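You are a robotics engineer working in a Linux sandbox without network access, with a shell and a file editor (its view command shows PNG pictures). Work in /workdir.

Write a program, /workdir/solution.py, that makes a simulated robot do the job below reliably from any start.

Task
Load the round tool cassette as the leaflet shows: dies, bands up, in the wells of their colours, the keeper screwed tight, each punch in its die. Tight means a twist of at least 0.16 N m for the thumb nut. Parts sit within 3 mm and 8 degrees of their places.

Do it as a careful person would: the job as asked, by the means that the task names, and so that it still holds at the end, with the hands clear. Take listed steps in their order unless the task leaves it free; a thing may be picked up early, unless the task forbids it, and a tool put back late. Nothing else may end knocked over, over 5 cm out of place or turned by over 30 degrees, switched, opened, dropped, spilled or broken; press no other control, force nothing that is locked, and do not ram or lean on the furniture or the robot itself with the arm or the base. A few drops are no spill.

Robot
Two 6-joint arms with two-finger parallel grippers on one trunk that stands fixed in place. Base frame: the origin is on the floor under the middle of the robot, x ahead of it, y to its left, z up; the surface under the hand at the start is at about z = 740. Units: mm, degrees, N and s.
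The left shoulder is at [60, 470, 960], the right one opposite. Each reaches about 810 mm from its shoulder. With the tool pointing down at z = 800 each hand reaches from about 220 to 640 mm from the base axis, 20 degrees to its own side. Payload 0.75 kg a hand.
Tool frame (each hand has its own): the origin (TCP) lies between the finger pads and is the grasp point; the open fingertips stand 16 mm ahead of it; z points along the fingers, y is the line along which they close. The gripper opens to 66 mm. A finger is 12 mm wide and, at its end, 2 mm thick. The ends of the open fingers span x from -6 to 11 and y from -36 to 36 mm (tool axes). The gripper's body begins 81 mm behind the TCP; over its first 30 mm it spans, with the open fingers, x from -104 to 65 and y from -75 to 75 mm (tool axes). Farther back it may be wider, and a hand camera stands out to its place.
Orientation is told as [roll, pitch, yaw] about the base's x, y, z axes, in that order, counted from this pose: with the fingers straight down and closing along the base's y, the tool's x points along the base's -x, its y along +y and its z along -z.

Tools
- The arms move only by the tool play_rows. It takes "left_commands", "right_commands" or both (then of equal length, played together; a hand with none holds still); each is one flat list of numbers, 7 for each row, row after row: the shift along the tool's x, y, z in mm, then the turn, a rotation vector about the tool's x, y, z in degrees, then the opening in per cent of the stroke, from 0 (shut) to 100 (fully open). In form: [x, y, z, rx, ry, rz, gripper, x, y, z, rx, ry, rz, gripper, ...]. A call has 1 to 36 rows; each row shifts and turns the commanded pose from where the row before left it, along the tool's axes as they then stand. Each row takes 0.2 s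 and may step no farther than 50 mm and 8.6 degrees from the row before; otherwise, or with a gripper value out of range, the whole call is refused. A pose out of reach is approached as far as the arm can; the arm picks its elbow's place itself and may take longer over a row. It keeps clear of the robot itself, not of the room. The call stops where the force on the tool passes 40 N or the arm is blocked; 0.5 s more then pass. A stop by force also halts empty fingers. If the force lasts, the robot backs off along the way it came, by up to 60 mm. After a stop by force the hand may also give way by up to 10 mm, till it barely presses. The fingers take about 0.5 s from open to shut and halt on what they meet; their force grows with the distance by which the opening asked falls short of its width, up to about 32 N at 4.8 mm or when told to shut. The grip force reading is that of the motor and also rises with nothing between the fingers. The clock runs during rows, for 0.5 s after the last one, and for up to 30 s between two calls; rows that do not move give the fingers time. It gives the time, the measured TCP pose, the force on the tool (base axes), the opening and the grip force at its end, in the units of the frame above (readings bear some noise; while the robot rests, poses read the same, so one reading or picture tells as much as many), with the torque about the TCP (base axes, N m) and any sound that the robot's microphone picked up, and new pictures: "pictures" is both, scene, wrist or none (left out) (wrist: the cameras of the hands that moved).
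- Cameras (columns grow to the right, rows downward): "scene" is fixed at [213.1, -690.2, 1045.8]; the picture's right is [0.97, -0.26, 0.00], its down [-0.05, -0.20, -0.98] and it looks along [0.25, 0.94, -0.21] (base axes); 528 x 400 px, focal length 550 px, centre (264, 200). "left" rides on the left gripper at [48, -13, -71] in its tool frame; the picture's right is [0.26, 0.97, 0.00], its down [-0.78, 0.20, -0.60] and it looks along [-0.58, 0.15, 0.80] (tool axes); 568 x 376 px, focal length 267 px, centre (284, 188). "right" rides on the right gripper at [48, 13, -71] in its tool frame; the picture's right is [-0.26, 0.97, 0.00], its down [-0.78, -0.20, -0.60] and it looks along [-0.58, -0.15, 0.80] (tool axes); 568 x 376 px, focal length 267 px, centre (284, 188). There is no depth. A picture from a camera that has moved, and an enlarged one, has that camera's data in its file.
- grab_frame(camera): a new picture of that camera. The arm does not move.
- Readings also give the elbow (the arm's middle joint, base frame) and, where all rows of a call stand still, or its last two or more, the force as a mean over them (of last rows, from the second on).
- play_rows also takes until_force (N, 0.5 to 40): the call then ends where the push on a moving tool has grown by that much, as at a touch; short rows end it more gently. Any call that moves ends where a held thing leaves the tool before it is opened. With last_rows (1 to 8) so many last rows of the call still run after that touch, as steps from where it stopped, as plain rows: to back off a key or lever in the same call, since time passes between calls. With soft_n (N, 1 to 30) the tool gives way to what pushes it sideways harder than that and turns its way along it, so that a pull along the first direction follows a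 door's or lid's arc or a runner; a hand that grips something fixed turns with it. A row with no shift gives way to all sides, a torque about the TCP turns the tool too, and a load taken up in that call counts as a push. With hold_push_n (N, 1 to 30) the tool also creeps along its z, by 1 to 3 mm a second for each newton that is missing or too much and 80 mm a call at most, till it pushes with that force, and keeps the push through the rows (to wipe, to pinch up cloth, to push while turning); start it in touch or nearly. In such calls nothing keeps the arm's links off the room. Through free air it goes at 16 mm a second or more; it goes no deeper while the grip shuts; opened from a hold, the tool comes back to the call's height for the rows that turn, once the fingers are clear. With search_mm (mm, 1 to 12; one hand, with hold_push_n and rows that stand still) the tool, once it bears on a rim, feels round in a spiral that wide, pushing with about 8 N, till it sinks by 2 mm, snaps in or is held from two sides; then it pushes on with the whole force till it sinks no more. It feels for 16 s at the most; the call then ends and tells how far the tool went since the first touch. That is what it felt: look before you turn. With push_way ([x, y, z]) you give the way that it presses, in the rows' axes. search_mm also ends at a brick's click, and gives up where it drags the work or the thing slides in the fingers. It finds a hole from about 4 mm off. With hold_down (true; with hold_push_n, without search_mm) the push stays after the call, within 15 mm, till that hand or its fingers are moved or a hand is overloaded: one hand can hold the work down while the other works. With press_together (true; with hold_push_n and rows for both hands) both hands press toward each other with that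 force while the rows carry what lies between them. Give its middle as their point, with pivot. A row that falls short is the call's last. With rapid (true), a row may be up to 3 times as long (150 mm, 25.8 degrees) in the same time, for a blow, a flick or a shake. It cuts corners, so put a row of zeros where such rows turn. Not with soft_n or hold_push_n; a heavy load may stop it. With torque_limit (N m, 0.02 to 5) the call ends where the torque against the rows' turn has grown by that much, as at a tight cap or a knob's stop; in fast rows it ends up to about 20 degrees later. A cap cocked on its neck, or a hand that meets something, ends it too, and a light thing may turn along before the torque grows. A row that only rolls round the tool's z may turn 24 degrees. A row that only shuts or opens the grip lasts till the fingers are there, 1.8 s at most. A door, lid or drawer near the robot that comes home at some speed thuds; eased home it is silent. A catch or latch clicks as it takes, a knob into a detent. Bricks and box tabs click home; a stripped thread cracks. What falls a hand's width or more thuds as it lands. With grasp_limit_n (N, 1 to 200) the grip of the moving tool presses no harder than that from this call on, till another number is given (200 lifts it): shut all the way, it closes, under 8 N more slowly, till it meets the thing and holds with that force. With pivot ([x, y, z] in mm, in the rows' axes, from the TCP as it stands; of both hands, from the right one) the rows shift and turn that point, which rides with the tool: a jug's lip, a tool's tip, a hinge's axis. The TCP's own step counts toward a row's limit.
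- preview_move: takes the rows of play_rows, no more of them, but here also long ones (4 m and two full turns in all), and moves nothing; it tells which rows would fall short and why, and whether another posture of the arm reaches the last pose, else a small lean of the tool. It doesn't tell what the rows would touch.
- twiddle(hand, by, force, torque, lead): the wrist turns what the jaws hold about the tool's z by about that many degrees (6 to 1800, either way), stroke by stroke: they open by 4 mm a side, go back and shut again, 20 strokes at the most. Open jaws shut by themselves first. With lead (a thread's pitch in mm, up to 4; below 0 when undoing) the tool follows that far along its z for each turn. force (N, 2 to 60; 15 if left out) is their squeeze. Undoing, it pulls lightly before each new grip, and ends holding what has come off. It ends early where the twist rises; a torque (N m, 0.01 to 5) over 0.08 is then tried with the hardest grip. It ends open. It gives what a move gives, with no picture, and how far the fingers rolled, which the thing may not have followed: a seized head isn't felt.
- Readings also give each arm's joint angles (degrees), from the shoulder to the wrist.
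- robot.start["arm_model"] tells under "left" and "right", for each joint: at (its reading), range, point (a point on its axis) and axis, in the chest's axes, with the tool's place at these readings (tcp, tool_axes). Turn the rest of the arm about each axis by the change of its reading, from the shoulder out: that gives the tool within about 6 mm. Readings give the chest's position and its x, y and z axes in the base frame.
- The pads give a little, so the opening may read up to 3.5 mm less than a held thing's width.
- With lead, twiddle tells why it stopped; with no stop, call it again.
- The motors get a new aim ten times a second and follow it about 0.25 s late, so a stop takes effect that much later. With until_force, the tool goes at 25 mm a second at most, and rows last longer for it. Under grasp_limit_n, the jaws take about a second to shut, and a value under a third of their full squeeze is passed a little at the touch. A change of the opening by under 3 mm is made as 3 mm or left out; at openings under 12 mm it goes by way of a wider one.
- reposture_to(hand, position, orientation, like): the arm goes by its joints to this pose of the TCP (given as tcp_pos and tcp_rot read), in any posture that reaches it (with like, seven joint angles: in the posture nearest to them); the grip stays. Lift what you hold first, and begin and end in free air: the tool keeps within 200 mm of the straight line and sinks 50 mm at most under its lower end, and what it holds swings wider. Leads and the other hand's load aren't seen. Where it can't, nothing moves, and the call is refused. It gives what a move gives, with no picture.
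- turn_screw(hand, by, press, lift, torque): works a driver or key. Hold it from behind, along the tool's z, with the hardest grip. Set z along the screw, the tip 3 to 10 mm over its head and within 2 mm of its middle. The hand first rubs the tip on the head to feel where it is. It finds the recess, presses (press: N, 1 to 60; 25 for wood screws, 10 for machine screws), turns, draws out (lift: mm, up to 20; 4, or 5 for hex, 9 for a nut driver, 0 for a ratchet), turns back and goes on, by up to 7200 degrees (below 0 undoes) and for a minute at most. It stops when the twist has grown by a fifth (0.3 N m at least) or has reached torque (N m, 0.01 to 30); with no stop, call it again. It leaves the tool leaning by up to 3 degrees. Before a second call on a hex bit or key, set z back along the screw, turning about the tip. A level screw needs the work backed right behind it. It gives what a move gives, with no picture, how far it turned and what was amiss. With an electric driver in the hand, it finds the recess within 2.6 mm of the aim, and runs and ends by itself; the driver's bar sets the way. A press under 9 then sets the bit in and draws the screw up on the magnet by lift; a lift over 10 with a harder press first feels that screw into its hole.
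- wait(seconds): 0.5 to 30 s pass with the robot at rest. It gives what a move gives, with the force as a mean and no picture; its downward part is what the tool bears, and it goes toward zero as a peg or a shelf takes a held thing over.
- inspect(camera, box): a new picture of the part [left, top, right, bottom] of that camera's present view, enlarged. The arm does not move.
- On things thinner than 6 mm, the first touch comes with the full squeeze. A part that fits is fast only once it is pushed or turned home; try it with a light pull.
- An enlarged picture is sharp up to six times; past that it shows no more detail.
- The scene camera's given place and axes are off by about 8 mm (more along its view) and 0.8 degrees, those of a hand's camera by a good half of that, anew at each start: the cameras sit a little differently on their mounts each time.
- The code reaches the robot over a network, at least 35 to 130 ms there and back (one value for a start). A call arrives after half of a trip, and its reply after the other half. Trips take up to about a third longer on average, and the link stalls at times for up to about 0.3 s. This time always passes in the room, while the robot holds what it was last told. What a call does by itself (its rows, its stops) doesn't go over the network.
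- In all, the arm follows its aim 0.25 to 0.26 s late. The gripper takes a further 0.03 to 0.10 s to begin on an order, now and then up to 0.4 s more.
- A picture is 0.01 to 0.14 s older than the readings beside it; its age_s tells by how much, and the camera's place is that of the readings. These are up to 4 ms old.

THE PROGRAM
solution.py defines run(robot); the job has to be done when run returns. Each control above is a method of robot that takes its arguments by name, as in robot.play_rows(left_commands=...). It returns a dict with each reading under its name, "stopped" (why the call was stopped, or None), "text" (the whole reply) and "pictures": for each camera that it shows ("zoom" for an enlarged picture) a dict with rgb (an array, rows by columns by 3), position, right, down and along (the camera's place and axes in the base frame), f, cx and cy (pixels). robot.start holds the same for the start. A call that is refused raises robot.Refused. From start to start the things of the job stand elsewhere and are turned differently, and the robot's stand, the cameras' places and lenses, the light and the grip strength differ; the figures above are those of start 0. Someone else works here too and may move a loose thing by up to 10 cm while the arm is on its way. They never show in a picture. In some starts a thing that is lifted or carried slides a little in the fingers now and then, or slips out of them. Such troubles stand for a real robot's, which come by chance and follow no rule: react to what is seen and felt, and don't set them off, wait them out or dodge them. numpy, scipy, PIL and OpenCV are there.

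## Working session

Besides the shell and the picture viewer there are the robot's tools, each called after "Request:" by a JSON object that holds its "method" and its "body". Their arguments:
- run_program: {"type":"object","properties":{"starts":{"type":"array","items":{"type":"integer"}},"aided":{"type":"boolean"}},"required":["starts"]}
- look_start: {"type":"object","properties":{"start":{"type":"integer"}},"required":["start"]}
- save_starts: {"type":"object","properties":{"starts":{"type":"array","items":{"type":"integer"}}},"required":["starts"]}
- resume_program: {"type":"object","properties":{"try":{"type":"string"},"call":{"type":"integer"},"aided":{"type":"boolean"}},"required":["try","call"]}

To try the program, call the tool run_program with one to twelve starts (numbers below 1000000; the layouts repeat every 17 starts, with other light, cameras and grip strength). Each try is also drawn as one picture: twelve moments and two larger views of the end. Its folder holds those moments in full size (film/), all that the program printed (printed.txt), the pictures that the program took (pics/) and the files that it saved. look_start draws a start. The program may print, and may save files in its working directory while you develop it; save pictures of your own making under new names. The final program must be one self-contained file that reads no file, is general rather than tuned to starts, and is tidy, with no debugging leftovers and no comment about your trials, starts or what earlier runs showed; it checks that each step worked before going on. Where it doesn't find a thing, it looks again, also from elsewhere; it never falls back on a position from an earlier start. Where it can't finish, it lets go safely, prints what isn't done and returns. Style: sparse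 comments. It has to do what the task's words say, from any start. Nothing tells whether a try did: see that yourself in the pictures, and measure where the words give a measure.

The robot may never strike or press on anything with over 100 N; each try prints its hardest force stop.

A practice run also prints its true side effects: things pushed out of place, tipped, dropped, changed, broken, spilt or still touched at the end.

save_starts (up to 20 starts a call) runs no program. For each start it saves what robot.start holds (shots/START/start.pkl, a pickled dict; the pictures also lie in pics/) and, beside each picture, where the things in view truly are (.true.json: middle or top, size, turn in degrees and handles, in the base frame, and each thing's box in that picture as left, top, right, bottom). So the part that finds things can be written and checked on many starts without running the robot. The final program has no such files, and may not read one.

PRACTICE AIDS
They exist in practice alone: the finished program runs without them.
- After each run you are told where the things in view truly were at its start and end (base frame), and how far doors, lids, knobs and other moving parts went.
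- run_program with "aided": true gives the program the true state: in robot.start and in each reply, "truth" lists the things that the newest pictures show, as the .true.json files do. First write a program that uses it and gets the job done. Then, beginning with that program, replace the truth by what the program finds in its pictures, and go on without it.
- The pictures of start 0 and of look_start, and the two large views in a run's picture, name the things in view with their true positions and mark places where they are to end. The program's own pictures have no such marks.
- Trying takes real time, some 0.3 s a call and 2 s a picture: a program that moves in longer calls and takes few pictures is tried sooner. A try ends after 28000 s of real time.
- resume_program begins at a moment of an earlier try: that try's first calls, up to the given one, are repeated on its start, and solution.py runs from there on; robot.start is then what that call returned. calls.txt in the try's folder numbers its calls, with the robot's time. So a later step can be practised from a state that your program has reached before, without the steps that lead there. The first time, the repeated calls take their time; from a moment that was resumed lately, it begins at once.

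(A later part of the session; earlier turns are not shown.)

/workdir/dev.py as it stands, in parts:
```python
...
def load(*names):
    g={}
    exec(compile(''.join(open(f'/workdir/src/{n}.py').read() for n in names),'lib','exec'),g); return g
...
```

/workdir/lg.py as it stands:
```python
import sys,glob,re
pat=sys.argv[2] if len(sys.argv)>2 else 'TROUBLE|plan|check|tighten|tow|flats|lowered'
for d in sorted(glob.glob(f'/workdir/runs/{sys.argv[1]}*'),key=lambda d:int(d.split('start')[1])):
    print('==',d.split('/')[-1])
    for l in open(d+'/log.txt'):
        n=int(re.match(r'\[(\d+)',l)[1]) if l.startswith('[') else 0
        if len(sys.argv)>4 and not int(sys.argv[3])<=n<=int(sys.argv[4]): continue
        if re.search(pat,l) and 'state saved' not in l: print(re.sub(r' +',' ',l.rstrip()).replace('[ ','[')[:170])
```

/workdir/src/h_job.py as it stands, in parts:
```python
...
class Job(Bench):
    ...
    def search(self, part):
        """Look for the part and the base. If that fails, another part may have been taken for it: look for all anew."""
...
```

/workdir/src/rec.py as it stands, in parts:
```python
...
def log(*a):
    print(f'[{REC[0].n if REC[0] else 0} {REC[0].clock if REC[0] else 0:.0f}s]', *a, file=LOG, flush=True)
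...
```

Request:
{"method": "run_program", "body": {"starts": [31,26,10,100,101,102,103,104,105,106,107,108], "aided": true}}

```text
start 31: the program ran to its end; ended at 637 s after 415 calls; force stops 0; side effects: none; picture: runs/027_start31/film.png
truly, at the start (base frame, mm): cassette base middle [430.0, 64.0, 769.0], turned 97.0 degrees; red upsetting die middle [303.0, 124.0, 753.0], turned 157.0 degrees; red upsetting punch middle [552.0, 54.0, 771.0], turned 16.0 degrees; yellow hexagon die middle [549.0, 213.0, 753.0], turned 72.0 degrees; yellow hexagon punch middle [583.0, -120.0, 771.0], turned -61.0 degrees; blue piercing die middle [606.0, 46.0, 753.0], turned -172.0 degrees; blue piercing punch middle [457.0, -135.0, 749.0], turned -117.0 degrees; keeper disc middle [344.0, -105.0, 748.0], turned -121.0 degrees; thumb nut middle [454.0, -249.0, 748.0], turned 77.0 degrees; punch stand middle [516.0, -128.0, 752.0], turned -96.0 degrees; carbide segment middle [345.0, -387.0, 754.0], turned 110.0 degrees; carbide segment middle [410.0, -387.0, 754.0], turned -110.0 degrees; carbide segment middle [475.0, -387.0, 754.0], turned 40.0 degrees; carbide segment middle [345.0, -445.0, 754.0], turned -10.0 degrees; carbide segment middle [410.0, -445.0, 754.0], turned 10.0 degrees; carbide segment middle [475.0, -445.0, 754.0], turned 175.0 degrees
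truly, at the end (base frame, mm): cassette base middle [426.0, 68.0, 769.0], turned 94.0 degrees; red upsetting die middle [393.0, 66.0, 759.0], turned -166.0 degrees; red upsetting punch middle [393.0, 66.0, 787.0], turned 22.0 degrees; yellow hexagon die middle [445.0, 40.0, 759.0], turned 63.0 degrees; yellow hexagon punch middle [445.0, 40.0, 787.0], turned 3.0 degrees; blue piercing die middle [441.0, 97.0, 759.0], turned 71.0 degrees; blue piercing punch middle [441.0, 97.0, 787.0], turned 133.0 degrees; keeper disc middle [426.0, 68.0, 780.0], turned -146.0 degrees; thumb nut middle [426.0, 68.0, 797.0], turned 132.0 degrees; carbide segment middle [345.0, -445.0, 754.0], turned -10.0 degrees; carbide segment middle [345.0, -387.0, 754.0], turned 110.0 degrees; carbide segment middle [410.0, -445.0, 754.0], turned 10.0 degrees; carbide segment middle [410.0, -387.0, 754.0], turned -110.0 degrees; flanged casing middle [415.0, -570.0, 757.0], turned -90.0 degrees; carbide segment middle [475.0, -445.0, 754.0], turned 175.0 degrees; carbide segment middle [475.0, -387.0, 754.0], turned 40.0 degrees
The wrist reads a twist of 0.32 N m at the nut.
The cassette is loaded.

start 26: the program ran to its end; ended at 553 s after 377 calls; force stops 0; side effects: none; picture: runs/027_start26/film.png
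truly, at the start (base frame, mm): cassette base middle [350.0, -37.0, 769.0], turned 36.0 degrees; red upsetting die middle [511.0, 141.0, 753.0], turned 86.0 degrees; red upsetting punch middle [572.0, -12.0, 771.0], turned -166.0 degrees; yellow hexagon die middle [576.0, 137.0, 753.0], turned 60.0 degrees; yellow hexagon punch middle [450.0, 149.0, 771.0], turned 113.0 degrees; blue piercing die middle [516.0, 10.0, 753.0], turned 107.0 degrees; blue piercing punch middle [459.0, 47.0, 771.0], turned 166.0 degrees; keeper disc middle [311.0, -214.0, 748.0], turned -103.0 degrees; thumb nut middle [511.0, -345.0, 748.0], turned 149.0 degrees; punch stand middle [510.0, -185.0, 752.0], turned -90.0 degrees; carbide segment middle [345.0, -437.0, 754.0], turned 110.0 degrees; carbide segment middle [410.0, -437.0, 754.0], turned -110.0 degrees; carbide segment middle [475.0, -437.0, 754.0], turned 40.0 degrees
truly, at the end (base frame, mm): cassette base middle [349.0, -38.0, 769.0], turned 35.0 degrees; red upsetting die middle [331.0, -10.0, 759.0], turned 71.0 degrees; red upsetting punch middle [331.0, -11.0, 787.0], turned -94.0 degrees; yellow hexagon die middle [335.0, -68.0, 759.0], turned 5.0 degrees; yellow hexagon punch middle [335.0, -68.0, 787.0], turned 64.0 degrees; blue piercing die middle [382.0, -35.0, 759.0], turned 137.0 degrees; blue piercing punch middle [382.0, -35.0, 787.0], turned 176.0 degrees; keeper disc middle [349.0, -38.0, 780.0], turned -85.0 degrees; thumb nut middle [349.0, -38.0, 797.0], turned -157.0 degrees; carbide segment middle [345.0, -437.0, 754.0], turned 110.0 degrees; carbide segment middle [345.0, -495.0, 754.0], turned -10.0 degrees; carbide segment middle [410.0, -437.0, 754.0], turned -110.0 degrees; carbide segment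 middle [410.0, -495.0, 754.0], turned 10.0 degrees; carbide segment middle [475.0, -437.0, 754.0], turned 40.0 degrees; carbide segment middle [475.0, -495.0, 754.0], turned 175.0 degrees; flanged casing middle [415.0, -620.0, 757.0], turned -90.0 degrees
the nut is not where it was
The wrist reads a twist of 0.34 N m at the nut.
The cassette is loaded.

start 10: the program ran to its end; ended at 549 s after 368 calls; force stops 0; side effects: none; picture: runs/027_start10/film.png
truly, at the start (base frame, mm): cassette base middle [349.0, 143.0, 769.0], turned -10.0 degrees; red upsetting die middle [416.0, 282.0, 753.0], turned -108.0 degrees; red upsetting punch middle [583.0, 161.0, 771.0], turned 6.0 degrees; yellow hexagon die middle [499.0, 262.0, 753.0], turned 17.0 degrees; yellow hexagon punch middle [646.0, 128.0, 771.0], turned 156.0 degrees; blue piercing die middle [520.0, 109.0, 753.0], turned 134.0 degrees; blue piercing punch middle [455.0, 63.0, 771.0], turned 49.0 degrees; keeper disc middle [349.0, -121.0, 748.0], turned 104.0 degrees; thumb nut middle [456.0, -18.0, 748.0], turned -76.0 degrees; punch stand middle [560.0, -35.0, 752.0], turned -90.0 degrees; carbide segment middle [395.0, -287.0, 754.0], turned 110.0 degrees; carbide segment middle [460.0, -287.0, 754.0], turned -110.0 degrees; carbide segment middle [395.0, -345.0, 754.0], turned -10.0 degrees; carbide segment middle [525.0, -287.0, 754.0], turned 40.0 degrees; carbide segment middle [460.0, -345.0, 754.0], turned 10.0 degrees; carbide segment middle [525.0, -345.0, 754.0], turned 175.0 degrees
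truly, at the end (base frame, mm): cassette base middle [348.0, 143.0, 769.0], turned -10.0 degrees; red upsetting die middle [354.0, 176.0, 759.0], turned -157.0 degrees; red upsetting punch middle [354.0, 176.0, 787.0], turned -16.0 degrees; yellow hexagon die middle [317.0, 133.0, 759.0], turned 78.0 degrees; yellow hexagon punch middle [317.0, 132.0, 787.0], turned 18.0 degrees; blue piercing die middle [373.0, 122.0, 759.0], turned 138.0 degrees; blue piercing punch middle [373.0, 122.0, 787.0], turned 54.0 degrees; keeper disc middle [348.0, 143.0, 780.0], turned 109.0 degrees; thumb nut middle [348.0, 143.0, 797.0], turned -40.0 degrees; carbide segment middle [395.0, -345.0, 754.0], turned -10.0 degrees; carbide segment middle [395.0, -287.0, 754.0], turned 110.0 degrees; flanged casing middle [465.0, -470.0, 757.0], turned -90.0 degrees; carbide segment middle [460.0, -345.0, 754.0], turned 10.0 degrees; carbide segment middle [460.0, -287.0, 754.0], turned -110.0 degrees; clamp ring middle [465.0, -595.0, 748.0], turned -70.0 degrees; carbide segment middle [525.0, -345.0, 754.0], turned 175.0 degrees
The wrist reads a twist of 0.22 N m at the nut.
The wrist reads a twist of 0.20 N m at the nut.
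The cassette is loaded.

start 100: the program ran to its end; ended at 536 s after 358 calls; force stops 0; side effects: none; picture: runs/027_start100/film.png
truly, at the start (base frame, mm): cassette base middle [370.0, 24.0, 769.0], turned 180.0 degrees; red upsetting die middle [290.0, 220.0, 753.0], turned -17.0 degrees; red upsetting punch middle [580.0, -121.0, 771.0], turned 52.0 degrees; yellow hexagon die middle [516.0, 46.0, 753.0], turned -30.0 degrees; yellow hexagon punch middle [525.0, -16.0, 771.0], turned 1.0 degrees; blue piercing die middle [516.0, 284.0, 753.0], turned -103.0 degrees; blue piercing punch middle [344.0, -99.0, 771.0], turned 70.0 degrees; keeper disc middle [383.0, -251.0, 748.0], turned 128.0 degrees; thumb nut middle [577.0, -178.0, 748.0], turned -46.0 degrees; punch stand middle [510.0, -135.0, 752.0], turned -90.0 degrees; carbide segment middle [345.0, -387.0, 754.0], turned 110.0 degrees; carbide segment middle [410.0, -387.0, 754.0], turned -110.0 degrees; carbide segment middle [475.0, -387.0, 754.0], turned 40.0 degrees; leaflet middle [716.0, 40.0, 873.0], turned -88.0 degrees; carbide segment middle [345.0, -445.0, 754.0], turned -10.0 degrees; carbide segment middle [410.0, -445.0, 754.0], turned 10.0 degrees
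truly, at the end (base frame, mm): cassette base middle [369.0, 26.0, 769.0], turned 179.0 degrees; red upsetting die middle [369.0, -7.0, 759.0], turned -27.0 degrees; red upsetting punch middle [369.0, -7.0, 787.0], turned 61.0 degrees; yellow hexagon die middle [398.0, 42.0, 759.0], turned -91.0 degrees; yellow hexagon punch middle [398.0, 42.0, 787.0], turned -31.0 degrees; blue piercing die middle [341.0, 43.0, 759.0], turned -99.0 degrees; blue piercing punch middle [341.0, 43.0, 787.0], turned 138.0 degrees; keeper disc middle [369.0, 26.0, 780.0], turned 179.0 degrees; thumb nut middle [369.0, 26.0, 797.0], turned 3.0 degrees; carbide segment middle [345.0, -445.0, 754.0], turned -10.0 degrees; carbide segment middle [345.0, -387.0, 754.0], turned 110.0 degrees; carbide segment middle [410.0, -445.0, 754.0], turned 10.0 degrees; carbide segment middle [410.0, -387.0, 754.0], turned -110.0 degrees; flanged casing middle [415.0, -570.0, 757.0], turned -90.0 degrees; carbide segment middle [475.0, -445.0, 754.0], turned 175.0 degrees; carbide segment middle [475.0, -387.0, 754.0], turned 40.0 degrees
The wrist reads a twist of 0.31 N m at the nut.
The cassette is loaded.

start 101: the program ran to its end; ended at 576 s after 365 calls; force stops 0; side effects: none; picture: runs/027_start101/film.png
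truly, at the start (base frame, mm): cassette base middle [361.0, 120.0, 769.0], turned 127.0 degrees; red upsetting die middle [512.0, 88.0, 753.0], turned -78.0 degrees; red upsetting punch middle [378.0, -91.0, 771.0], turned -14.0 degrees; yellow hexagon die middle [301.0, 263.0, 753.0], turned -73.0 degrees; yellow hexagon punch middle [527.0, -226.0, 771.0], turned -14.0 degrees; blue piercing die middle [486.0, 280.0, 753.0], turned 0.0 degrees; blue piercing punch middle [618.0, -88.0, 771.0], turned 4.0 degrees; keeper disc middle [615.0, 64.0, 748.0], turned 80.0 degrees; thumb nut middle [408.0, -1.0, 748.0], turned 136.0 degrees; carbide segment middle [395.0, -337.0, 754.0], turned 110.0 degrees; carbide segment middle [460.0, -337.0, 754.0], turned -110.0 degrees; carbide segment middle [395.0, -395.0, 754.0], turned -10.0 degrees; punch stand middle [560.0, -85.0, 752.0], turned -90.0 degrees; carbide segment middle [460.0, -395.0, 754.0], turned 10.0 degrees; carbide segment middle [525.0, -337.0, 754.0], turned 40.0 degrees; carbide segment middle [525.0, -395.0, 754.0], turned 175.0 degrees
truly, at the end (base frame, mm): cassette base middle [360.0, 121.0, 769.0], turned 125.0 degrees; red upsetting die middle [333.0, 102.0, 759.0], turned -29.0 degrees; red upsetting punch middle [333.0, 102.0, 787.0], turned 31.0 degrees; yellow hexagon die middle [390.0, 108.0, 759.0], turned -84.0 degrees; yellow hexagon punch middle [390.0, 108.0, 787.0], turned 38.0 degrees; blue piercing die middle [357.0, 154.0, 759.0], turned -22.0 degrees; blue piercing punch middle [358.0, 154.0, 787.0], turned 41.0 degrees; keeper disc middle [360.0, 122.0, 780.0], turned 5.0 degrees; thumb nut middle [360.0, 121.0, 797.0], turned 141.0 degrees; carbide segment middle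 [395.0, -395.0, 754.0], turned -10.0 degrees; carbide segment middle [395.0, -337.0, 754.0], turned 110.0 degrees; carbide segment middle [460.0, -395.0, 754.0], turned 10.0 degrees; flanged casing middle [465.0, -520.0, 757.0], turned -90.0 degrees; carbide segment middle [460.0, -337.0, 754.0], turned -110.0 degrees; carbide segment middle [525.0, -395.0, 754.0], turned 175.0 degrees; carbide segment middle [525.0, -337.0, 754.0], turned 40.0 degrees
The wrist reads a twist of 0.31 N m at the nut.
The cassette is loaded.

start 102: the program ran to its end; ended at 486 s after 311 calls; force stops 0; side effects: none; picture: runs/027_start102/film.png
truly, at the start (base frame, mm): cassette base middle [383.0, 162.0, 769.0], turned -79.0 degrees; red upsetting die middle [601.0, 350.0, 753.0], turned -82.0 degrees; red upsetting punch middle [398.0, 34.0, 771.0], turned -154.0 degrees; yellow hexagon die middle [434.0, 295.0, 753.0], turned 125.0 degrees; yellow hexagon punch middle [566.0, 153.0, 771.0], turned -117.0 degrees; blue piercing die middle [502.0, 150.0, 753.0], turned -172.0 degrees; blue piercing punch middle [492.0, -163.0, 771.0], turned 17.0 degrees; keeper disc middle [351.0, -77.0, 748.0], turned -176.0 degrees; thumb nut middle [580.0, -153.0, 748.0], turned 156.0 degrees; carbide segment middle [345.0, -287.0, 754.0], turned 110.0 degrees; punch stand middle [510.0, -35.0, 752.0], turned -90.0 degrees; carbide segment middle [410.0, -287.0, 754.0], turned -110.0 degrees; carbide segment middle [475.0, -287.0, 754.0], turned 40.0 degrees; carbide segment middle [345.0, -345.0, 754.0], turned -10.0 degrees; carbide segment middle [410.0, -345.0, 754.0], turned 10.0 degrees; carbide segment middle [475.0, -345.0, 754.0], turned 175.0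 degrees
truly, at the end (base frame, mm): cassette base middle [382.0, 163.0, 769.0], turned -79.0 degrees; red upsetting die middle [415.0, 169.0, 759.0], turned 36.0 degrees; red upsetting punch middle [415.0, 169.0, 787.0], turned -128.0 degrees; yellow hexagon die middle [361.0, 187.0, 759.0], turned 131.0 degrees; yellow hexagon punch middle [361.0, 188.0, 787.0], turned -109.0 degrees; blue piercing die middle [372.0, 132.0, 759.0], turned 140.0 degrees; blue piercing punch middle [372.0, 132.0, 787.0], turned 74.0 degrees; keeper disc middle [382.0, 163.0, 780.0], turned 161.0 degrees; thumb nut middle [382.0, 163.0, 797.0], turned 110.0 degrees; carbide segment middle [345.0, -345.0, 754.0], turned -10.0 degrees; flanged casing middle [415.0, -470.0, 757.0], turned -90.0 degrees; carbide segment middle [345.0, -287.0, 754.0], turned 110.0 degrees; carbide segment middle [410.0, -345.0, 754.0], turned 10.0 degrees; carbide segment middle [410.0, -287.0, 754.0], turned -110.0 degrees; clamp ring middle [415.0, -595.0, 748.0], turned -70.0 degrees; carbide segment middle [475.0, -345.0, 754.0], turned 175.0 degrees
The wrist reads a twist of 0.32 N m at the nut.
The cassette is loaded.

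start 103: the program ran to its end; ended at 513 s after 342 calls; force stops 0; side effects: none; picture: runs/027_start103/film.png
truly, at the start (base frame, mm): cassette base middle [362.0, 151.0, 769.0], turned -62.0 degrees; red upsetting die middle [466.0, 304.0, 753.0], turned -140.0 degrees; red upsetting punch middle [452.0, -100.0, 771.0], turned 144.0 degrees; yellow hexagon die middle [441.0, -35.0, 753.0], turned 95.0 degrees; yellow hexagon punch middle [535.0, 178.0, 771.0], turned -87.0 degrees; blue piercing die middle [370.0, 398.0, 753.0], turned 166.0 degrees; blue piercing punch middle [529.0, 111.0, 771.0], turned 139.0 degrees; keeper disc middle [318.0, -23.0, 748.0], turned -80.0 degrees; thumb nut middle [302.0, -129.0, 748.0], turned -54.0 degrees; punch stand middle [510.0, -35.0, 752.0], turned -90.0 degrees; carbide segment middle [345.0, -287.0, 754.0], turned 110.0 degrees; carbide segment middle [410.0, -287.0, 754.0], turned -110.0 degrees; leaflet middle [695.0, 188.0, 873.0], turned -92.0 degrees; carbide segment middle [345.0, -345.0, 754.0], turned -10.0 degrees; carbide segment middle [410.0, -345.0, 754.0], turned 10.0 degrees
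truly, at the end (base frame, mm): cassette base middle [359.0, 152.0, 769.0], turned -65.0 degrees; red upsetting die middle [389.0, 166.0, 759.0], turned -126.0 degrees; red upsetting punch middle [389.0, 166.0, 787.0], turned -144.0 degrees; yellow hexagon die middle [333.0, 170.0, 759.0], turned 145.0 degrees; yellow hexagon punch middle [333.0, 170.0, 787.0], turned -97.0 degrees; blue piercing die middle [357.0, 119.0, 759.0], turned 118.0 degrees; blue piercing punch middle [357.0, 119.0, 787.0], turned 135.0 degrees; keeper disc middle [360.0, 152.0, 780.0], turned -65.0 degrees; thumb nut middle [359.0, 152.0, 797.0], turned -34.0 degrees; carbide segment middle [345.0, -345.0, 754.0], turned -10.0 degrees; flanged casing middle [415.0, -470.0, 757.0], turned -90.0 degrees; carbide segment middle [345.0, -287.0, 754.0], turned 110.0 degrees; carbide segment middle [410.0, -345.0, 754.0], turned 10.0 degrees; clamp ring middle [415.0, -595.0, 748.0], turned -70.0 degrees; carbide segment middle [475.0, -345.0, 754.0], turned 175.0 degrees
The wrist reads a twist of 0.32 N m at the nut.
The cassette is loaded.

start 104: the program ran to its end; ended at 568 s after 399 calls; force stops 0; side effects: none; picture: runs/027_start104/film.png
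truly, at the start (base frame, mm): cassette base middle [433.0, 126.0, 769.0], turned -88.0 degrees; red upsetting die middle [314.0, 355.0, 753.0], turned -156.0 degrees; red upsetting punch middle [528.0, 73.0, 771.0], turned 80.0 degrees; yellow hexagon die middle [341.0, 249.0, 753.0], turned -160.0 degrees; yellow hexagon punch middle [280.0, -133.0, 771.0], turned -111.0 degrees; blue piercing die middle [402.0, 301.0, 753.0], turned 161.0 degrees; blue piercing punch middle [380.0, -129.0, 771.0], turned -80.0 degrees; keeper disc middle [379.0, -26.0, 748.0], turned -86.0 degrees; thumb nut middle [482.0, 249.0, 748.0], turned 150.0 degrees; carbide segment middle [345.0, -287.0, 754.0], turned 110.0 degrees; carbide segment middle [410.0, -287.0, 754.0], turned -110.0 degrees; punch stand middle [510.0, -35.0, 752.0], turned -90.0 degrees; carbide segment middle [475.0, -287.0, 754.0], turned 40.0 degrees; carbide segment middle [345.0, -345.0, 754.0], turned -10.0 degrees; carbide segment middle [410.0, -345.0, 754.0], turned 10.0 degrees; carbide segment middle [475.0, -345.0, 754.0], turned 175.0 degrees
truly, at the end (base frame, mm): cassette base middle [431.0, 126.0, 769.0], turned -90.0 degrees; red upsetting die middle [464.0, 126.0, 759.0], turned -154.0 degrees; red upsetting punch middle [464.0, 126.0, 787.0], turned 101.0 degrees; yellow hexagon die middle [415.0, 155.0, 759.0], turned -180.0 degrees; yellow hexagon punch middle [415.0, 155.0, 787.0], turned -120.0 degrees; blue piercing die middle [415.0, 98.0, 759.0], turned 93.0 degrees; blue piercing punch middle [415.0, 98.0, 787.0], turned 1.0 degrees; keeper disc middle [431.0, 126.0, 780.0], turned -89.0 degrees; thumb nut middle [431.0, 126.0, 797.0], turned 152.0 degrees; carbide segment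 middle [345.0, -345.0, 754.0], turned -10.0 degrees; flanged casing middle [415.0, -470.0, 757.0], turned -90.0 degrees; carbide segment middle [345.0, -287.0, 754.0], turned 110.0 degrees; carbide segment middle [410.0, -287.0, 754.0], turned -110.0 degrees; clamp ring middle [415.0, -595.0, 748.0], turned -70.0 degrees; carbide segment middle [475.0, -345.0, 754.0], turned 175.0 degrees; carbide segment middle [475.0, -287.0, 754.0], turned 40.0 degrees
left hand: stopped in row 7 (left hand): the held thing left the tool; the commanded pose is now the measured one
The wrist reads a twist of 0.25 N m at the nut.
The wrist reads a twist of 0.23 N m at the nut.
The cassette is loaded.

start 105: the program ran to its end; ended at 583 s after 384 calls; force stops 0; side effects: none; picture: runs/027_start105/film.png
truly, at the start (base frame, mm): cassette base middle [484.0, 333.0, 769.0], turned 0.0 degrees; red upsetting die middle [301.0, 233.0, 753.0], turned -171.0 degrees; red upsetting punch middle [505.0, -184.0, 771.0], turned 100.0 degrees; yellow hexagon die middle [336.0, 141.0, 753.0], turned 47.0 degrees; yellow hexagon punch middle [426.0, 191.0, 771.0], turned -128.0 degrees; blue piercing die middle [486.0, 127.0, 753.0], turned -72.0 degrees; blue piercing punch middle [422.0, -117.0, 771.0], turned -150.0 degrees; keeper disc middle [452.0, 5.0, 748.0], turned -75.0 degrees; thumb nut middle [559.0, 148.0, 748.0], turned 147.0 degrees; carbide segment middle [395.0, -287.0, 754.0], turned 110.0 degrees; punch stand middle [560.0, -35.0, 752.0], turned -90.0 degrees; carbide segment middle [460.0, -287.0, 754.0], turned -110.0 degrees; carbide segment middle [395.0, -345.0, 754.0], turned -10.0 degrees
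truly, at the end (base frame, mm): cassette base middle [484.0, 333.0, 769.0], turned 0.0 degrees; red upsetting die middle [484.0, 366.0, 759.0], turned -163.0 degrees; red upsetting punch middle [484.0, 366.0, 787.0], turned 113.0 degrees; yellow hexagon die middle [455.0, 316.0, 759.0], turned 89.0 degrees; yellow hexagon punch middle [455.0, 316.0, 787.0], turned -94.0 degrees; blue piercing die middle [513.0, 316.0, 759.0], turned -89.0 degrees; blue piercing punch middle [513.0, 316.0, 787.0], turned -107.0 degrees; keeper disc middle [484.0, 333.0, 780.0], turned -1.0 degrees; thumb nut middle [484.0, 333.0, 797.0], turned -40.0 degrees; carbide segment middle [395.0, -345.0, 754.0], turned -10.0 degrees; carbide segment middle [395.0, -287.0, 754.0], turned 110.0 degrees; flanged casing middle [465.0, -470.0, 757.0], turned -90.0 degrees; carbide segment middle [460.0, -345.0, 754.0], turned 10.0 degrees; carbide segment middle [460.0, -287.0, 754.0], turned -110.0 degrees; clamp ring middle [465.0, -595.0, 748.0], turned -70.0 degrees; carbide segment middle [525.0, -345.0, 754.0], turned 175.0 degrees
the red die is not where it was
The wrist reads a twist of 0.32 N m at the nut.
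The cassette is loaded.

start 106: the program ran to its end; ended at 430 s after 289 calls; force stops 0; side effects: none; picture: runs/027_start106/film.png
truly, at the start (base frame, mm): cassette base middle [401.0, 104.0, 769.0], turned -89.0 degrees; red upsetting die middle [529.0, 75.0, 753.0], turned -174.0 degrees; red upsetting punch middle [448.0, -17.0, 771.0], turned 141.0 degrees; yellow hexagon die middle [283.0, 75.0, 753.0], turned 157.0 degrees; yellow hexagon punch middle [518.0, -137.0, 771.0], turned 41.0 degrees; blue piercing die middle [479.0, 358.0, 753.0], turned 135.0 degrees; blue piercing punch middle [548.0, 246.0, 771.0], turned 57.0 degrees; keeper disc middle [356.0, -49.0, 748.0], turned 87.0 degrees; thumb nut middle [334.0, 247.0, 748.0], turned 169.0 degrees; punch stand middle [510.0, -35.0, 752.0], turned -90.0 degrees; carbide segment middle [345.0, -287.0, 754.0], turned 110.0 degrees; carbide segment middle [410.0, -287.0, 754.0], turned -110.0 degrees; carbide segment middle [345.0, -345.0, 754.0], turned -10.0 degrees; carbide segment middle [475.0, -287.0, 754.0], turned 40.0 degrees
truly, at the end (base frame, mm): cassette base middle [400.0, 104.0, 769.0], turned -90.0 degrees; red upsetting die middle [433.0, 104.0, 759.0], turned -138.0 degrees; red upsetting punch middle [433.0, 104.0, 787.0], turned 163.0 degrees; yellow hexagon die middle [384.0, 133.0, 759.0], turned 180.0 degrees; yellow hexagon punch middle [384.0, 132.0, 787.0], turned 60.0 degrees; blue piercing die middle [384.0, 76.0, 759.0], turned 68.0 degrees; blue piercing punch middle [384.0, 75.0, 787.0], turned 105.0 degrees; keeper disc middle [400.0, 104.0, 780.0], turned 150.0 degrees; thumb nut middle [400.0, 104.0, 797.0], turned 165.0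 degrees; carbide segment middle [345.0, -345.0, 754.0], turned -10.0 degrees; flanged casing middle [415.0, -470.0, 757.0], turned -90.0 degrees; carbide segment middle [410.0, -345.0, 754.0], turned 10.0 degrees; carbide segment middle [345.0, -287.0, 754.0], turned 110.0 degrees; carbide segment middle [410.0, -287.0, 754.0], turned -110.0 degrees; clamp ring middle [415.0, -595.0, 748.0], turned -70.0 degrees; carbide segment middle [475.0, -345.0, 754.0], turned 175.0 degrees
The wrist reads a twist of 0.36 N m at the nut.
The cassette is loaded.

start 107: the program ran to its end; ended at 619 s after 407 calls; force stops 0; side effects: none; picture: runs/027_start107/film.png
truly, at the start (base frame, mm): cassette base middle [490.0, 58.0, 769.0], turned -91.0 degrees; red upsetting die middle [403.0, 274.0, 753.0], turned -59.0 degrees; red upsetting punch middle [535.0, -35.0, 771.0], turned 68.0 degrees; yellow hexagon die middle [547.0, 220.0, 753.0], turned 98.0 degrees; yellow hexagon punch middle [635.0, -66.0, 749.0], turned 135.0 degrees; blue piercing die middle [321.0, 139.0, 753.0], turned -144.0 degrees; blue piercing punch middle [527.0, 151.0, 771.0], turned -65.0 degrees; keeper disc middle [366.0, -212.0, 748.0], turned 141.0 degrees; thumb nut middle [333.0, 24.0, 748.0], turned 5.0 degrees; carbide segment middle [395.0, -387.0, 754.0], turned 110.0 degrees; punch stand middle [601.0, -167.0, 752.0], turned -75.0 degrees; carbide segment middle [460.0, -387.0, 754.0], turned -110.0 degrees; carbide segment middle [525.0, -387.0, 754.0], turned 40.0 degrees; carbide segment middle [395.0, -445.0, 754.0], turned -10.0 degrees; carbide segment middle [460.0, -445.0, 754.0], turned 10.0 degrees; carbide segment middle [525.0, -445.0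, 754.0], turned 175.0 degrees
truly, at the end (base frame, mm): cassette base middle [469.0, 78.0, 769.0], turned -88.0 degrees; red upsetting die middle [502.0, 79.0, 759.0], turned -6.0 degrees; red upsetting punch middle [502.0, 79.0, 787.0], turned 99.0 degrees; yellow hexagon die middle [451.0, 106.0, 759.0], turned 122.0 degrees; yellow hexagon punch middle [451.0, 106.0, 787.0], turned -178.0 degrees; blue piercing die middle [454.0, 49.0, 759.0], turned -161.0 degrees; blue piercing punch middle [454.0, 48.0, 787.0], turned -115.0 degrees; keeper disc middle [469.0, 78.0, 780.0], turned 152.0 degrees; thumb nut middle [469.0, 78.0, 797.0], turned 43.0 degrees; carbide segment middle [395.0, -445.0, 754.0], turned -10.0 degrees; carbide segment middle [395.0, -387.0, 754.0], turned 110.0 degrees; carbide segment middle [460.0, -445.0, 754.0], turned 10.0 degrees; carbide segment middle [460.0, -387.0, 754.0], turned -110.0 degrees; flanged casing middle [465.0, -570.0, 757.0], turned -90.0 degrees; carbide segment middle [525.0, -445.0, 754.0], turned 175.0 degrees; carbide segment middle [525.0, -387.0, 754.0], turned 40.0 degrees
the red die is not where it was
The wrist reads a twist of 0.32 N m at the nut.
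The cassette is loaded.

start 108: the program ran to its end; ended at 516 s after 347 calls; force stops 0; side effects: none; picture: runs/027_start108/film.png
truly, at the start (base frame, mm): cassette base middle [475.0, 77.0, 769.0], turned -89.0 degrees; red upsetting die middle [576.0, 152.0, 753.0], turned -85.0 degrees; red upsetting punch middle [553.0, 214.0, 771.0], turned -132.0 degrees; yellow hexagon die middle [293.0, 303.0, 753.0], turned -5.0 degrees; yellow hexagon punch middle [405.0, 181.0, 771.0], turned -20.0 degrees; blue piercing die middle [576.0, 73.0, 753.0], turned -169.0 degrees; blue piercing punch middle [446.0, -205.0, 771.0], turned 115.0 degrees; keeper disc middle [405.0, -76.0, 748.0], turned -89.0 degrees; thumb nut middle [320.0, 15.0, 748.0], turned 143.0 degrees; punch stand middle [560.0, -85.0, 752.0], turned -90.0 degrees; carbide segment middle [395.0, -337.0, 754.0], turned 110.0 degrees; carbide segment middle [460.0, -337.0, 754.0], turned -110.0 degrees; carbide segment middle [395.0, -395.0, 754.0], turned -10.0 degrees; carbide segment middle [525.0, -337.0, 754.0], turned 40.0 degrees; carbide segment middle [460.0, -395.0, 754.0], turned 10.0 degrees
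truly, at the end (base frame, mm): cassette base middle [472.0, 79.0, 769.0], turned -93.0 degrees; red upsetting die middle [505.0, 78.0, 759.0], turned -49.0 degrees; red upsetting punch middle [505.0, 78.0, 787.0], turned -109.0 degrees; yellow hexagon die middle [457.0, 109.0, 759.0], turned -2.0 degrees; yellow hexagon punch middle [457.0, 109.0, 787.0], turned -62.0 degrees; blue piercing die middle [454.0, 52.0, 759.0], turned -114.0 degrees; blue piercing punch middle [455.0, 52.0, 787.0], turned 171.0 degrees; keeper disc middle [472.0, 79.0, 780.0], turned -92.0 degrees; thumb nut middle [472.0, 79.0, 797.0], turned 170.0 degrees; carbide segment middle [395.0, -395.0, 754.0], turned -10.0 degrees; carbide segment middle [460.0, -395.0, 754.0], turned 10.0 degrees; flanged casing middle [465.0, -520.0, 757.0], turned -90.0 degrees; carbide segment middle [460.0, -337.0, 754.0], turned -110.0 degrees; carbide segment middle [525.0, -395.0, 754.0], turned 175.0 degrees; carbide segment middle [525.0, -337.0, 754.0], turned 40.0 degrees; clamp ring middle [465.0, -645.0, 748.0], turned -70.0 degrees
left hand: stopped in row 1 (left hand): the held thing left the tool; the commanded pose is now the measured one
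the yellow die is not where it was
left hand: stopped in row 5 (left hand): the held thing left the tool; the commanded pose is now the measured one
The wrist reads a twist of 0.32 N m at the nut.
The cassette is loaded.
```

```bash
cd /workdir; python3 lg.py 027_start104 'tighten|TROUBLE|judge nut|check nut|regrip' ; python3 lg.py 027_start10 'tighten|judge nut' | head -60; python3 lg.py 027_start108 'TROUBLE|lowered|judge' | head -40
```

```text
== 027_start104
[147 184s] TROUBLE left hand: stopped in row 7 (left hand): the held thing left the tool; the commanded pose is now the measured one
[224 283s] regrip [-0.42 0.28 -1.14] [-0.11 -0.19 7.5 -0.49 0.59 156.87] [0.64 0.48 0. ]
[231 305s] regrip [-0.42 0.4 -3.12] [-0.24 -0.05 6.44 -0.5 0.6 156.67] [0.99 0.69 -0. ]
[245 334s] regrip [0.06 0.25 -1.24] [-0.87 -0.54 5.4 -0.56 0.53 156.63] [0.39 0.23 0. ]
[251 352s] regrip [0.31 -0.34 -0.46] [-1.18 -0.15 4.09 -0.57 0.36 156.75] [0.41 -0.09 0. ]
[257 369s] regrip [-1.03 0.49 1.35] [-1.63 -0.13 2.95 -0.29 0.38 156.9 ] [0.41 -0.04 -0. ]
[263 388s] regrip [-0.95 1.58 3.21] [-1.42 -0.08 2.11 -0.41 0.12 157.04] [0.28 -0.08 -0. ]
[272 409s] regrip [-0.95 -0.21 1.6 ] [-1.7 0.13 0.81 -0.29 0.17 156.35] [-0.51 0.15 -0. ]
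[283 425s] tighten [0.25 0.22 0.3 0.28 0.3 0.22 0.2 0.2 0.26] 0.24476153240315526 -71.0588015052687 29.3 22.4
[287 429s] regrip [0.04 0.04 1.38] [-1.85 -0.15 0.66 -0.38 0.28 156.31] [-0.47 0.03 -0. ]
[297 439s] tighten [0.27 0.21 0.21 0.2 0.26 0.26 0.24 0.26 0.25] 0.2452688629064069 -139.69665985471934 29.3 22.0
[301 443s] check nut 0.78 [0.16 -0.66 2.68 0.98 0.94 6.69]
[301 443s] judge nut [0.16 -0.66 2.68 0.98 0.94 6.69] False
[304 448s] check nut 0.82 [0.04 0.32 -1.97 -1.42 -1.02 3.74]
[304 448s] judge nut [0.1 0.11 0.69 -0.35 -0.2 10.53] True
[319 463s] tighten [0.21 0.19 0.21 0.27 0.16 0.22 0.24 0.2 0.31] 0.23257880796705457 19.489161677286486 29.0 22.1
[323 467s] check nut 0.82 [-0.12 0.55 1.55 -0.38 -1.16 5.74]
[323 467s] judge nut [-0.12 0.55 1.55 -0.38 -1.16 5.74] True
== 027_start10
[257 416s] tighten [0.18 0.13 0.2 0.21 0.16 0.14 0.19 0.19 0.22] 0.1871978132118279 -61.11634255936876 29.1 24.4
[271 430s] tighten [0.21 0.18 0.22 0.24 0.24 0.22 0.19 0.2 0.25] 0.22179775051804648 -139.19395105118676 29.1 24.0
[275 434s] judge nut [-0.16 -0.33 2.18 0.8 -0.94 6.09] False
[278 439s] judge nut [0.02 -0.15 -0.21 0.25 -0.49 7.96] True
[291 453s] tighten [0.28 0.25 0.2 0.17 0.25 0.13 0.27 0.18 0.19] 0.1988443011650921 26.61346858536855 29.1 23.8
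[295 457s] judge nut [0.12 -0.78 -1.21 -0.68 -0.52 -0.11] True
== 027_start100
[279 436s] tighten [0.18 0.3 0.3 0.31 0.33] plenty -72.27495206492189 28.9 33.2
[283 439s] judge nut [0.18 -0.25 -0.28 -0.17 -0.44 -0.02] True
== 027_start101
[249 417s] tighten [0.25 0.27 0.15 0.18 0.32 0.22 0.19 0.25 0.19] 0.2247056194456353 -61.29359026697226 29.2 23.8
[263 432s] tighten [0.3 0.15 0.33 0.28 0.3 0.25 0.35 0.24 0.36] plenty -139.81439068304394 29.2 23.5
[267 436s] judge nut [0.01 0.47 -0.53 1.04 0.07 -0.02] True
== 027_start102
[234 384s] tighten [0.2 0.19 0.22 0.38 0.26 0.28 0.31 0.32 0.34] plenty -71.80116305264733 29.0 31.3
[238 388s] judge nut [-0.06 0.13 -0.19 0.16 -0.41 0.09] True
== 027_start103
[232 373s] tighten [0.25 0.25 0.29 0.25 0.31 0.26 0.29 0.29 0.3 ] 0.28287483030732435 -67.70100545074459 29.1 33.4
[244 385s] tighten [0.24 0.26 0.32 0.26 0.25 0.34 0.36] plenty -144.96634302543274 28.8 32.1
[248 389s] judge nut [0.09 0.14 -0.24 0.38 0.24 -2.54] True
== 027_start104
[283 425s] tighten [0.25 0.22 0.3 0.28 0.3 0.22 0.2 0.2 0.26] 0.24476153240315526 -71.0588015052687 29.3 22.4
[297 439s] tighten [0.27 0.21 0.21 0.2 0.26 0.26 0.24 0.26 0.25] 0.2452688629064069 -139.69665985471934 29.3 22.0
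[301 443s] judge nut [0.16 -0.66 2.68 0.98 0.94 6.69] False
[304 448s] judge nut [0.1 0.11 0.69 -0.35 -0.2 10.53] True
[319 463s] tighten [0.21 0.19 0.21 0.27 0.16 0.22 0.24 0.2 0.31] 0.23257880796705457 19.489161677286486 29.0 22.1
[323 467s] judge nut [-0.12 0.55 1.55 -0.38 -1.16 5.74] True
== 027_start105
[259 413s] tighten [0.21 0.26 0.24 0.31 0.34 0.31] plenty -76.670924816348 29.1 30.5
[263 417s] judge nut [-0.05 -0.56 -0.35 -0.76 0.11 -0.01] True
== 027_start106
[191 302s] tighten [0.19 0.33 0.4 0.35] plenty -78.57920285150985 29.0 29.8
[195 307s] judge nut [0.02 0.04 0.31 0.17 -0.57 0.02] True
== 027_start107
[292 457s] tighten [0.24 0.3 0.35 0.31] plenty -95.01046095697467 28.9 31.3
[296 461s] judge nut [0.29 -0.15 -0.2 -0.16 -0.08 0.01] True
== 027_start108
[255 400s] tighten [0.11 0.2 0.17 0.27 0.27 0.22 0.28 0.29 0.25] 0.2627799276051845 -82.60477948319559 28.9 33.3
[270 416s] tighten [0.34 0.3 0.33] plenty -154.79153439258727 29.2 32.6
[274 420s] judge nut [-0.13 0.27 -0.18 0.77 0.4 -0.1 ] True
== 027_start108
[40 51s] TROUBLE left hand: stopped in row 1 (left hand): the held thing left the tool; the commanded pose is now the measured one
[65 82s] lowered 4.0 [0.44 -0.4 3.51] [-15.4, 12.9, 3.6]
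[66 83s] lowered -0.5 [0.54 -0.13 1.65] [-7.9, 7.7, 6.8]
[70 87s] judge red die [0.17 0.04 0.07 -0.01 0.43 -0.02] True
[75 94s] TROUBLE the yellow die is not where it was
[98 122s] lowered 4.0 [0.27 0.04 4.78] [-3.0, 3.2, 3.2]
[99 124s] lowered -0.5 [-0.03 -0.02 0.78] [-1.1, 1.5, 3.5]
[103 127s] judge yellow die [0.27 -0.15 -0.54 0.35 0.28 0.04] True
[110 138s] TROUBLE left hand: stopped in row 5 (left hand): the held thing left the tool; the commanded pose is now the measured one
[137 172s] lowered 4.0 [-0.22 -1.48 12.79] [-10.9, 11.4, 11.5]
[138 176s] lowered 4.0 [-0.3 -2.14 13.21] [6.7, -9.9, -1.2]
[139 180s] lowered 4.0 [0.62 -0.11 3.41] [12.2, -18.3, -8.2]
[140 181s] lowered -0.5 [0.49 -0.4 1.99] [-9.3, 9.6, 3.3]
[144 185s] judge blue die [0.18 -0.38 0.01 0.28 0.37 -0.01] True
[164 214s] lowered 6.0 [-0.25 -0.49 6.22] [-7.5, 6.8, 3.9]
[165 216s] lowered -5.0 [-0.26 -1.33 -0.24] [-1.8, 1.7, 9.6]
[169 220s] judge keeper [0.18 -0.28 -0.6 -0.15 0. 0.26] True
[191 246s] lowered 2.0 [0.2 -0.54 7.43] [11.9, -10.5, 13.0]
[274 420s] judge nut [-0.13 0.27 -0.18 0.77 0.4 -0.1 ] True
[293 443s] lowered 8.0 [-0.43 -0.45 8.3 ] [-4.0, 1.5, 3.2]
[294 445s] lowered -5.0 [0.83 -0.26 -0.14] [-6.6, 4.0, 6.7]
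[298 448s] judge yellow punch [0.28 0.71 2.14 0.18 -0.41 -0. ] True
[318 471s] lowered 8.0 [0.9 -2.08 14.46] [-0.1, 0.2, 8.7]
[319 475s] lowered 8.0 [0.47 -0.45 9.01] [8.4, -8.3, -8.0]
[320 477s] lowered -5.0 [0.44 -1.45 0.26] [-15.1, 13.3, 6.1]
[324 481s] judge red punch [0.17 -0.53 0.1 -0.65 -0.36 -0.13] True
[341 505s] lowered 8.0 [0.77 -0.24 9.91] [2.4, 2.7, 5.3]
[342 507s] lowered -5.0 [0.96 -0.39 0.34] [2.0, 2.1, 8.8]
[346 511s] judge blue punch [-0.31 -0.23 1.3 -0.35 -0.56 -0.09] True
```

```bash
cd /workdir && cat t31.py; cat dev.py | head -60; python3 t31.py 027_start10 | tail -30
```

```text
from dev import *
import re
for run in sorted(glob.glob(f'runs/{sys.argv[1]}*')):
    name=os.path.basename(run); L=readlog(name) if 0 else None
    out=[]
    with open(run+'/log.pkl','rb') as f:
        while True:
            try: out.append(pickle.load(f))
            except Exception: break
    ks=[int(l[1:].split()[0]) for l in open(run+'/log.txt') if 'tighten' in l]
    if not ks: continue
    print('==',name); q=None; last=None
    for k in range(ks[0]-16,ks[-1]+6):
        n,kw,r=out[k]
        side='left' if 'left_commands' in kw else 'right' if 'right_commands' in kw else None
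        if side: q=r[side+'_joint angles'][-1]; gap=r[side+'_finger_gap']
        if k in ks or 'torque_limit' in kw: print('   ',k,'q',q,'tighten' if k in ks else 'roll')
        if n in('inspect','grab_frame') and r.get('truth'):
            t={x['name']:x for x in r['truth']}
            if 'thumb nut' in t: print('   ',k,'q',q,'nut',t['thumb nut']['yaw'],'base',t['cassette base']['yaw'],'keeper',t.get('keeper disc',{}).get('yaw'))
import glob, pickle, sys, os, json
import numpy as np, cv2
np.set_printoptions(precision=2, suppress=True, linewidth=200)
def load(*names):
    g={}
    exec(compile(''.join(open(f'/workdir/src/{n}.py').read() for n in names),'lib','exec'),g); return g
def readlog(run):
    out=[]
    with open(glob.glob(f'/workdir/runs/{run}*')[0]+'/log.pkl','rb') as f:
        while True:
            try: n,kw,r=pickle.load(f)
            except Exception: break
            for v in (r.get('pictures') or {}).values(): v['rgb']=cv2.imdecode(v['rgb'],1)
            out.append((n,kw,r))
    return out
def draw(view,items,scale=2,crop=None):
    im=np.clip(view.rgb,0,255).astype(np.uint8)[...,::-1]
    im=cv2.resize(im,None,fx=scale,fy=scale,interpolation=cv2.INTER_CUBIC); allu=[]
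    for shape,C in items:
        X=shape.outline(np.linalg.inv(C)[:3,3])[0]; Y=X@C[:3,:3].T+C[:3,3]; ok=view.open_to(Y) if len(Y) else []
        for u,o in zip(view.pixel(Y),ok):
            cv2.circle(im,(int((u[0]*scale-0.5)*16),int((u[1]*scale-0.5)*16)),14,(0,255,0) if o else (255,0,255),-1,cv2.LINE_AA,4); allu.append(u)
    if crop is not None and allu:
        a=np.array(allu)*scale; x0,y0=np.maximum(a.min(0)-crop,0).astype(int); x1,y1=(a.max(0)+crop).astype(int); c=im[y0:y1,x0:x1]
        if c.size: im=c
    return im
def sheet(ims,out='/workdir/tmp/m.png',cols=4,cell=(440,300),labels=None):
    w,h=cell; rows=(len(ims)+cols-1)//cols; M=np.zeros((rows*h,cols*w,3),np.uint8)
    for k,i in enumerate(ims):
        s=min(w/i.shape[1],h/i.shape[0]); i=cv2.resize(i,(int(i.shape[1]*s),int(i.shape[0]*s)),interpolation=cv2.INTER_AREA if s<1 else cv2.INTER_CUBIC)
        M[k//cols*h:k//cols*h+i.shape[0],k%cols*w:k%cols*w+i.shape[1]]=i
        if labels: cv2.putText(M,str(labels[k]),(k%cols*w+3,k//cols*h+13),0,0.45,(255,0,255),1)
    cv2.imwrite(out,M)
    323 q -21.0 nut 152.0 base -90.0 keeper -90.0
== 027_start105
    247 q -159.4 roll
    251 q 160.2 nut 36.0 base 0.0 keeper -1.0
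    253 q 89.3 roll
    259 q 76.5 tighten
    263 q 76.9 nut -40.0 base 0.0 keeper -1.0
== 027_start106
    178 q 160.3 nut -156.0 base -90.0 keeper 150.0
    181 q -158.7 roll
    185 q 160.4 nut -116.0 base -90.0 keeper 150.0
    187 q 85.4 roll
    191 q 78.5 tighten
    195 q 76.9 nut 165.0 base -90.0 keeper 150.0
== 027_start107
    278 q 160.4 nut 66.0 base -88.0 keeper 152.0
    280 q 0.1 roll
    281 q -159.2 roll
    285 q 160.0 nut 107.0 base -88.0 keeper 152.0
    288 q 102.8 roll
    292 q 95.0 tighten
    296 q 93.9 nut 43.0 base -88.0 keeper 152.0
== 027_start108
    239 q -159.2 roll
    243 q 160.5 nut -118.0 base -92.0 keeper -92.0
    246 q 103.7 roll
    255 q 82.5 tighten
    259 q 160.3 nut 174.0 base -93.0 keeper -93.0
    270 q 154.8 tighten
    274 q 153.3 nut 170.0 base -93.0 keeper -93.0
```

```bash
cd /workdir && cat > t37.py <<'E'
from dev import *
for run in sorted(glob.glob(f'runs/{sys.argv[1]}*'),key=lambda d:int(d.split('start')[1])):
    out=[]
    with open(run+'/log.pkl','rb') as f:
        while True:
            try: out.append(pickle.load(f))
            except Exception: break
    lines=open(run+'/log.txt').read().split('\n')
    ks=[int(l[1:].split()[0]) for l in lines if 'tighten' in l]
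    ss=[int(l[1:].split()[0]) for l in lines if ' stroke ' in l]
    if not ks: continue
    from scipy.spatial.transform import Rotation as R
    back=[];fwd=[]
    for k in range(ss[0],ks[-1]+1):
        n,kw,r=out[k]
        if n!='play_rows': continue
        side='left' if 'left_commands' in kw else 'right'
        c=np.array(kw[side+'_commands']).reshape(-1,7)
        z=(R.from_euler('xyz',r[side+'_tcp_rot'],degrees=True).as_matrix()@np.diag([-1,1,-1]))[:,2]
        tw=-np.dot(r[side+'_torque'],z)
        if c[:,5].sum()<-60: back.append(tw)
        elif c[:,5].sum()>60 and not r['stopped']: fwd.append(tw)
    T=[l.split('tighten')[1] for l in lines if 'tighten' in l]
    import re
    vals=[np.array([float(x) for x in re.search(r'\[(.*?)\]',t)[1].split()]) for t in T]
    print(run[5:],'back %.3f+-%.3f (%d) fwd %.3f+-%.3f (%d)'%(np.mean(back),np.std(back),len(back),np.mean(fwd),np.std(fwd),len(fwd)),'| tight',[round(v[-6:].mean(),3) if len(v)==9 else ('P',round(v[-3:].mean(),2)) for v in vals],'F',T[-1].split()[-1])
E
python3 t37.py 027; python3 t37.py 025; python3 t37.py 024; python3 t31.py 027_start10 | head -14
```

```text
027_start10 back -0.044+-0.043 (8) fwd 0.052+-0.067 (8) | tight [np.float64(0.185), np.float64(0.223), np.float64(0.198)] F 23.8
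027_start26 back -0.031+-0.035 (8) fwd 0.062+-0.033 (8) | tight [np.float64(0.208), ('P', np.float64(0.34))] F 27.1
027_start31 back -0.041+-0.027 (7) fwd 0.048+-0.030 (8) | tight [np.float64(0.283)] F 29.5
027_start100 back -0.029+-0.028 (7) fwd 0.077+-0.022 (8) | tight [('P', np.float64(0.31))] F 33.2
027_start101 back -0.048+-0.045 (8) fwd 0.063+-0.053 (8) | tight [np.float64(0.225), np.float64(0.297)] F 23.5
027_start102 back -0.039+-0.035 (7) fwd 0.072+-0.053 (8) | tight [np.float64(0.315)] F 31.3
027_start103 back -0.045+-0.015 (8) fwd 0.075+-0.027 (7) | tight [np.float64(0.283), ('P', np.float64(0.32))] F 32.1
027_start104 back -0.049+-0.035 (8) fwd 0.078+-0.044 (8) | tight [np.float64(0.243), np.float64(0.245), np.float64(0.233)] F 22.1
027_start105 back 0.012+-0.032 (7) fwd 0.020+-0.020 (7) | tight [('P', np.float64(0.32))] F 30.5
027_start106 back 0.000+-0.017 (7) fwd 0.083+-0.050 (7) | tight [('P', np.float64(0.36))] F 29.8
027_start107 back -0.023+-0.015 (7) fwd 0.075+-0.031 (8) | tight [('P', np.float64(0.32))] F 31.3
027_start108 back -0.015+-0.030 (8) fwd 0.059+-0.028 (8) | tight [np.float64(0.263), ('P', np.float64(0.32))] F 32.6
025_start2 back -0.022+-0.053 (7) fwd 0.097+-0.022 (8) | tight [('P', np.float64(0.33))] F 28.0
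025_start10 back -0.035+-0.028 (9) fwd 0.057+-0.049 (8) | tight [np.float64(0.25), np.float64(0.16), np.float64(0.27), np.float64(0.192)] F 23.9
025_start11 back -0.019+-0.024 (7) fwd 0.050+-0.029 (8) | tight [('P', np.float64(0.32))] F 31.9
025_start12 back -0.020+-0.025 (8) fwd 0.060+-0.027 (8) | tight [np.float64(0.205), np.float64(0.273)] F 29.4
025_start15 back -0.027+-0.018 (8) fwd 0.055+-0.026 (8) | tight [np.float64(0.295), ('P', np.float64(0.32))] F 30.2
025_start16 back -0.026+-0.040 (7) fwd 0.047+-0.045 (8) | tight [('P', np.float64(0.33))] F 33.0
025_start20 back -0.013+-0.045 (7) fwd 0.044+-0.058 (8) | tight [('P', np.float64(0.31))] F 27.6
025_start25 back -0.043+-0.031 (7) fwd 0.062+-0.033 (8) | tight [('P', np.float64(0.34))] F 31.9
025_start26 back -0.021+-0.019 (7) fwd 0.072+-0.028 (8) | tight [('P', np.float64(0.31))] F 26.9
025_start30 back -0.016+-0.024 (7) fwd 0.061+-0.032 (8) | tight [('P', np.float64(0.31))] F 32.7
024_start0 back -0.010+-0.032 (7) fwd 0.090+-0.056 (8) | tight [('P', np.float64(0.33))] F 32.0
024_start1 back -0.041+-0.026 (7) fwd 0.096+-0.037 (8) | tight [('P', np.float64(0.31))] F 33.1
024_start4 back -0.019+-0.037 (7) fwd 0.055+-0.050 (7) | tight [('P', np.float64(0.35))] F 33.1
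024_start5 back -0.020+-0.035 (7) fwd 0.074+-0.028 (8) | tight [('P', np.float64(0.33))] F 32.7
024_start6 back -0.028+-0.034 (7) fwd 0.058+-0.034 (7) | tight [('P', np.float64(0.32))] F 33.2
024_start7 back -0.018+-0.029 (8) fwd 0.057+-0.050 (8) | tight [np.float64(0.223), ('P', np.float64(0.33)), ('P', np.float64(0.35))] F 33.1
024_start8 back -0.017+-0.029 (8) fwd 0.058+-0.033 (8) | tight [np.float64(0.265), ('P', np.float64(0.31))] F 27.6
024_start9 back -0.020+-0.042 (8) fwd 0.055+-0.041 (8) | tight [np.float64(0.285), ('P', np.float64(0.35))] F 33.1
== 027_start10
    242 q -158.9 roll
    246 q 160.4 nut 45.0 base -9.0 keeper 110.0
    248 q 82.1 roll
    257 q 61.0 tighten
    261 q 160.4 nut -35.0 base -9.0 keeper 110.0
    271 q 139.1 tighten
    275 q 139.0 nut -40.0 base -10.0 keeper 109.0
    277 q -5.2 nut -40.0 base -10.0 keeper 109.0
    278 q -5.2 nut -40.0 base -10.0 keeper 109.0
    280 q -4.4 nut -40.0 base -10.0 keeper 109.0
    291 q -26.6 tighten
    295 q -27.5 nut -40.0 base -10.0 keeper 109.0
== 027_start100
```

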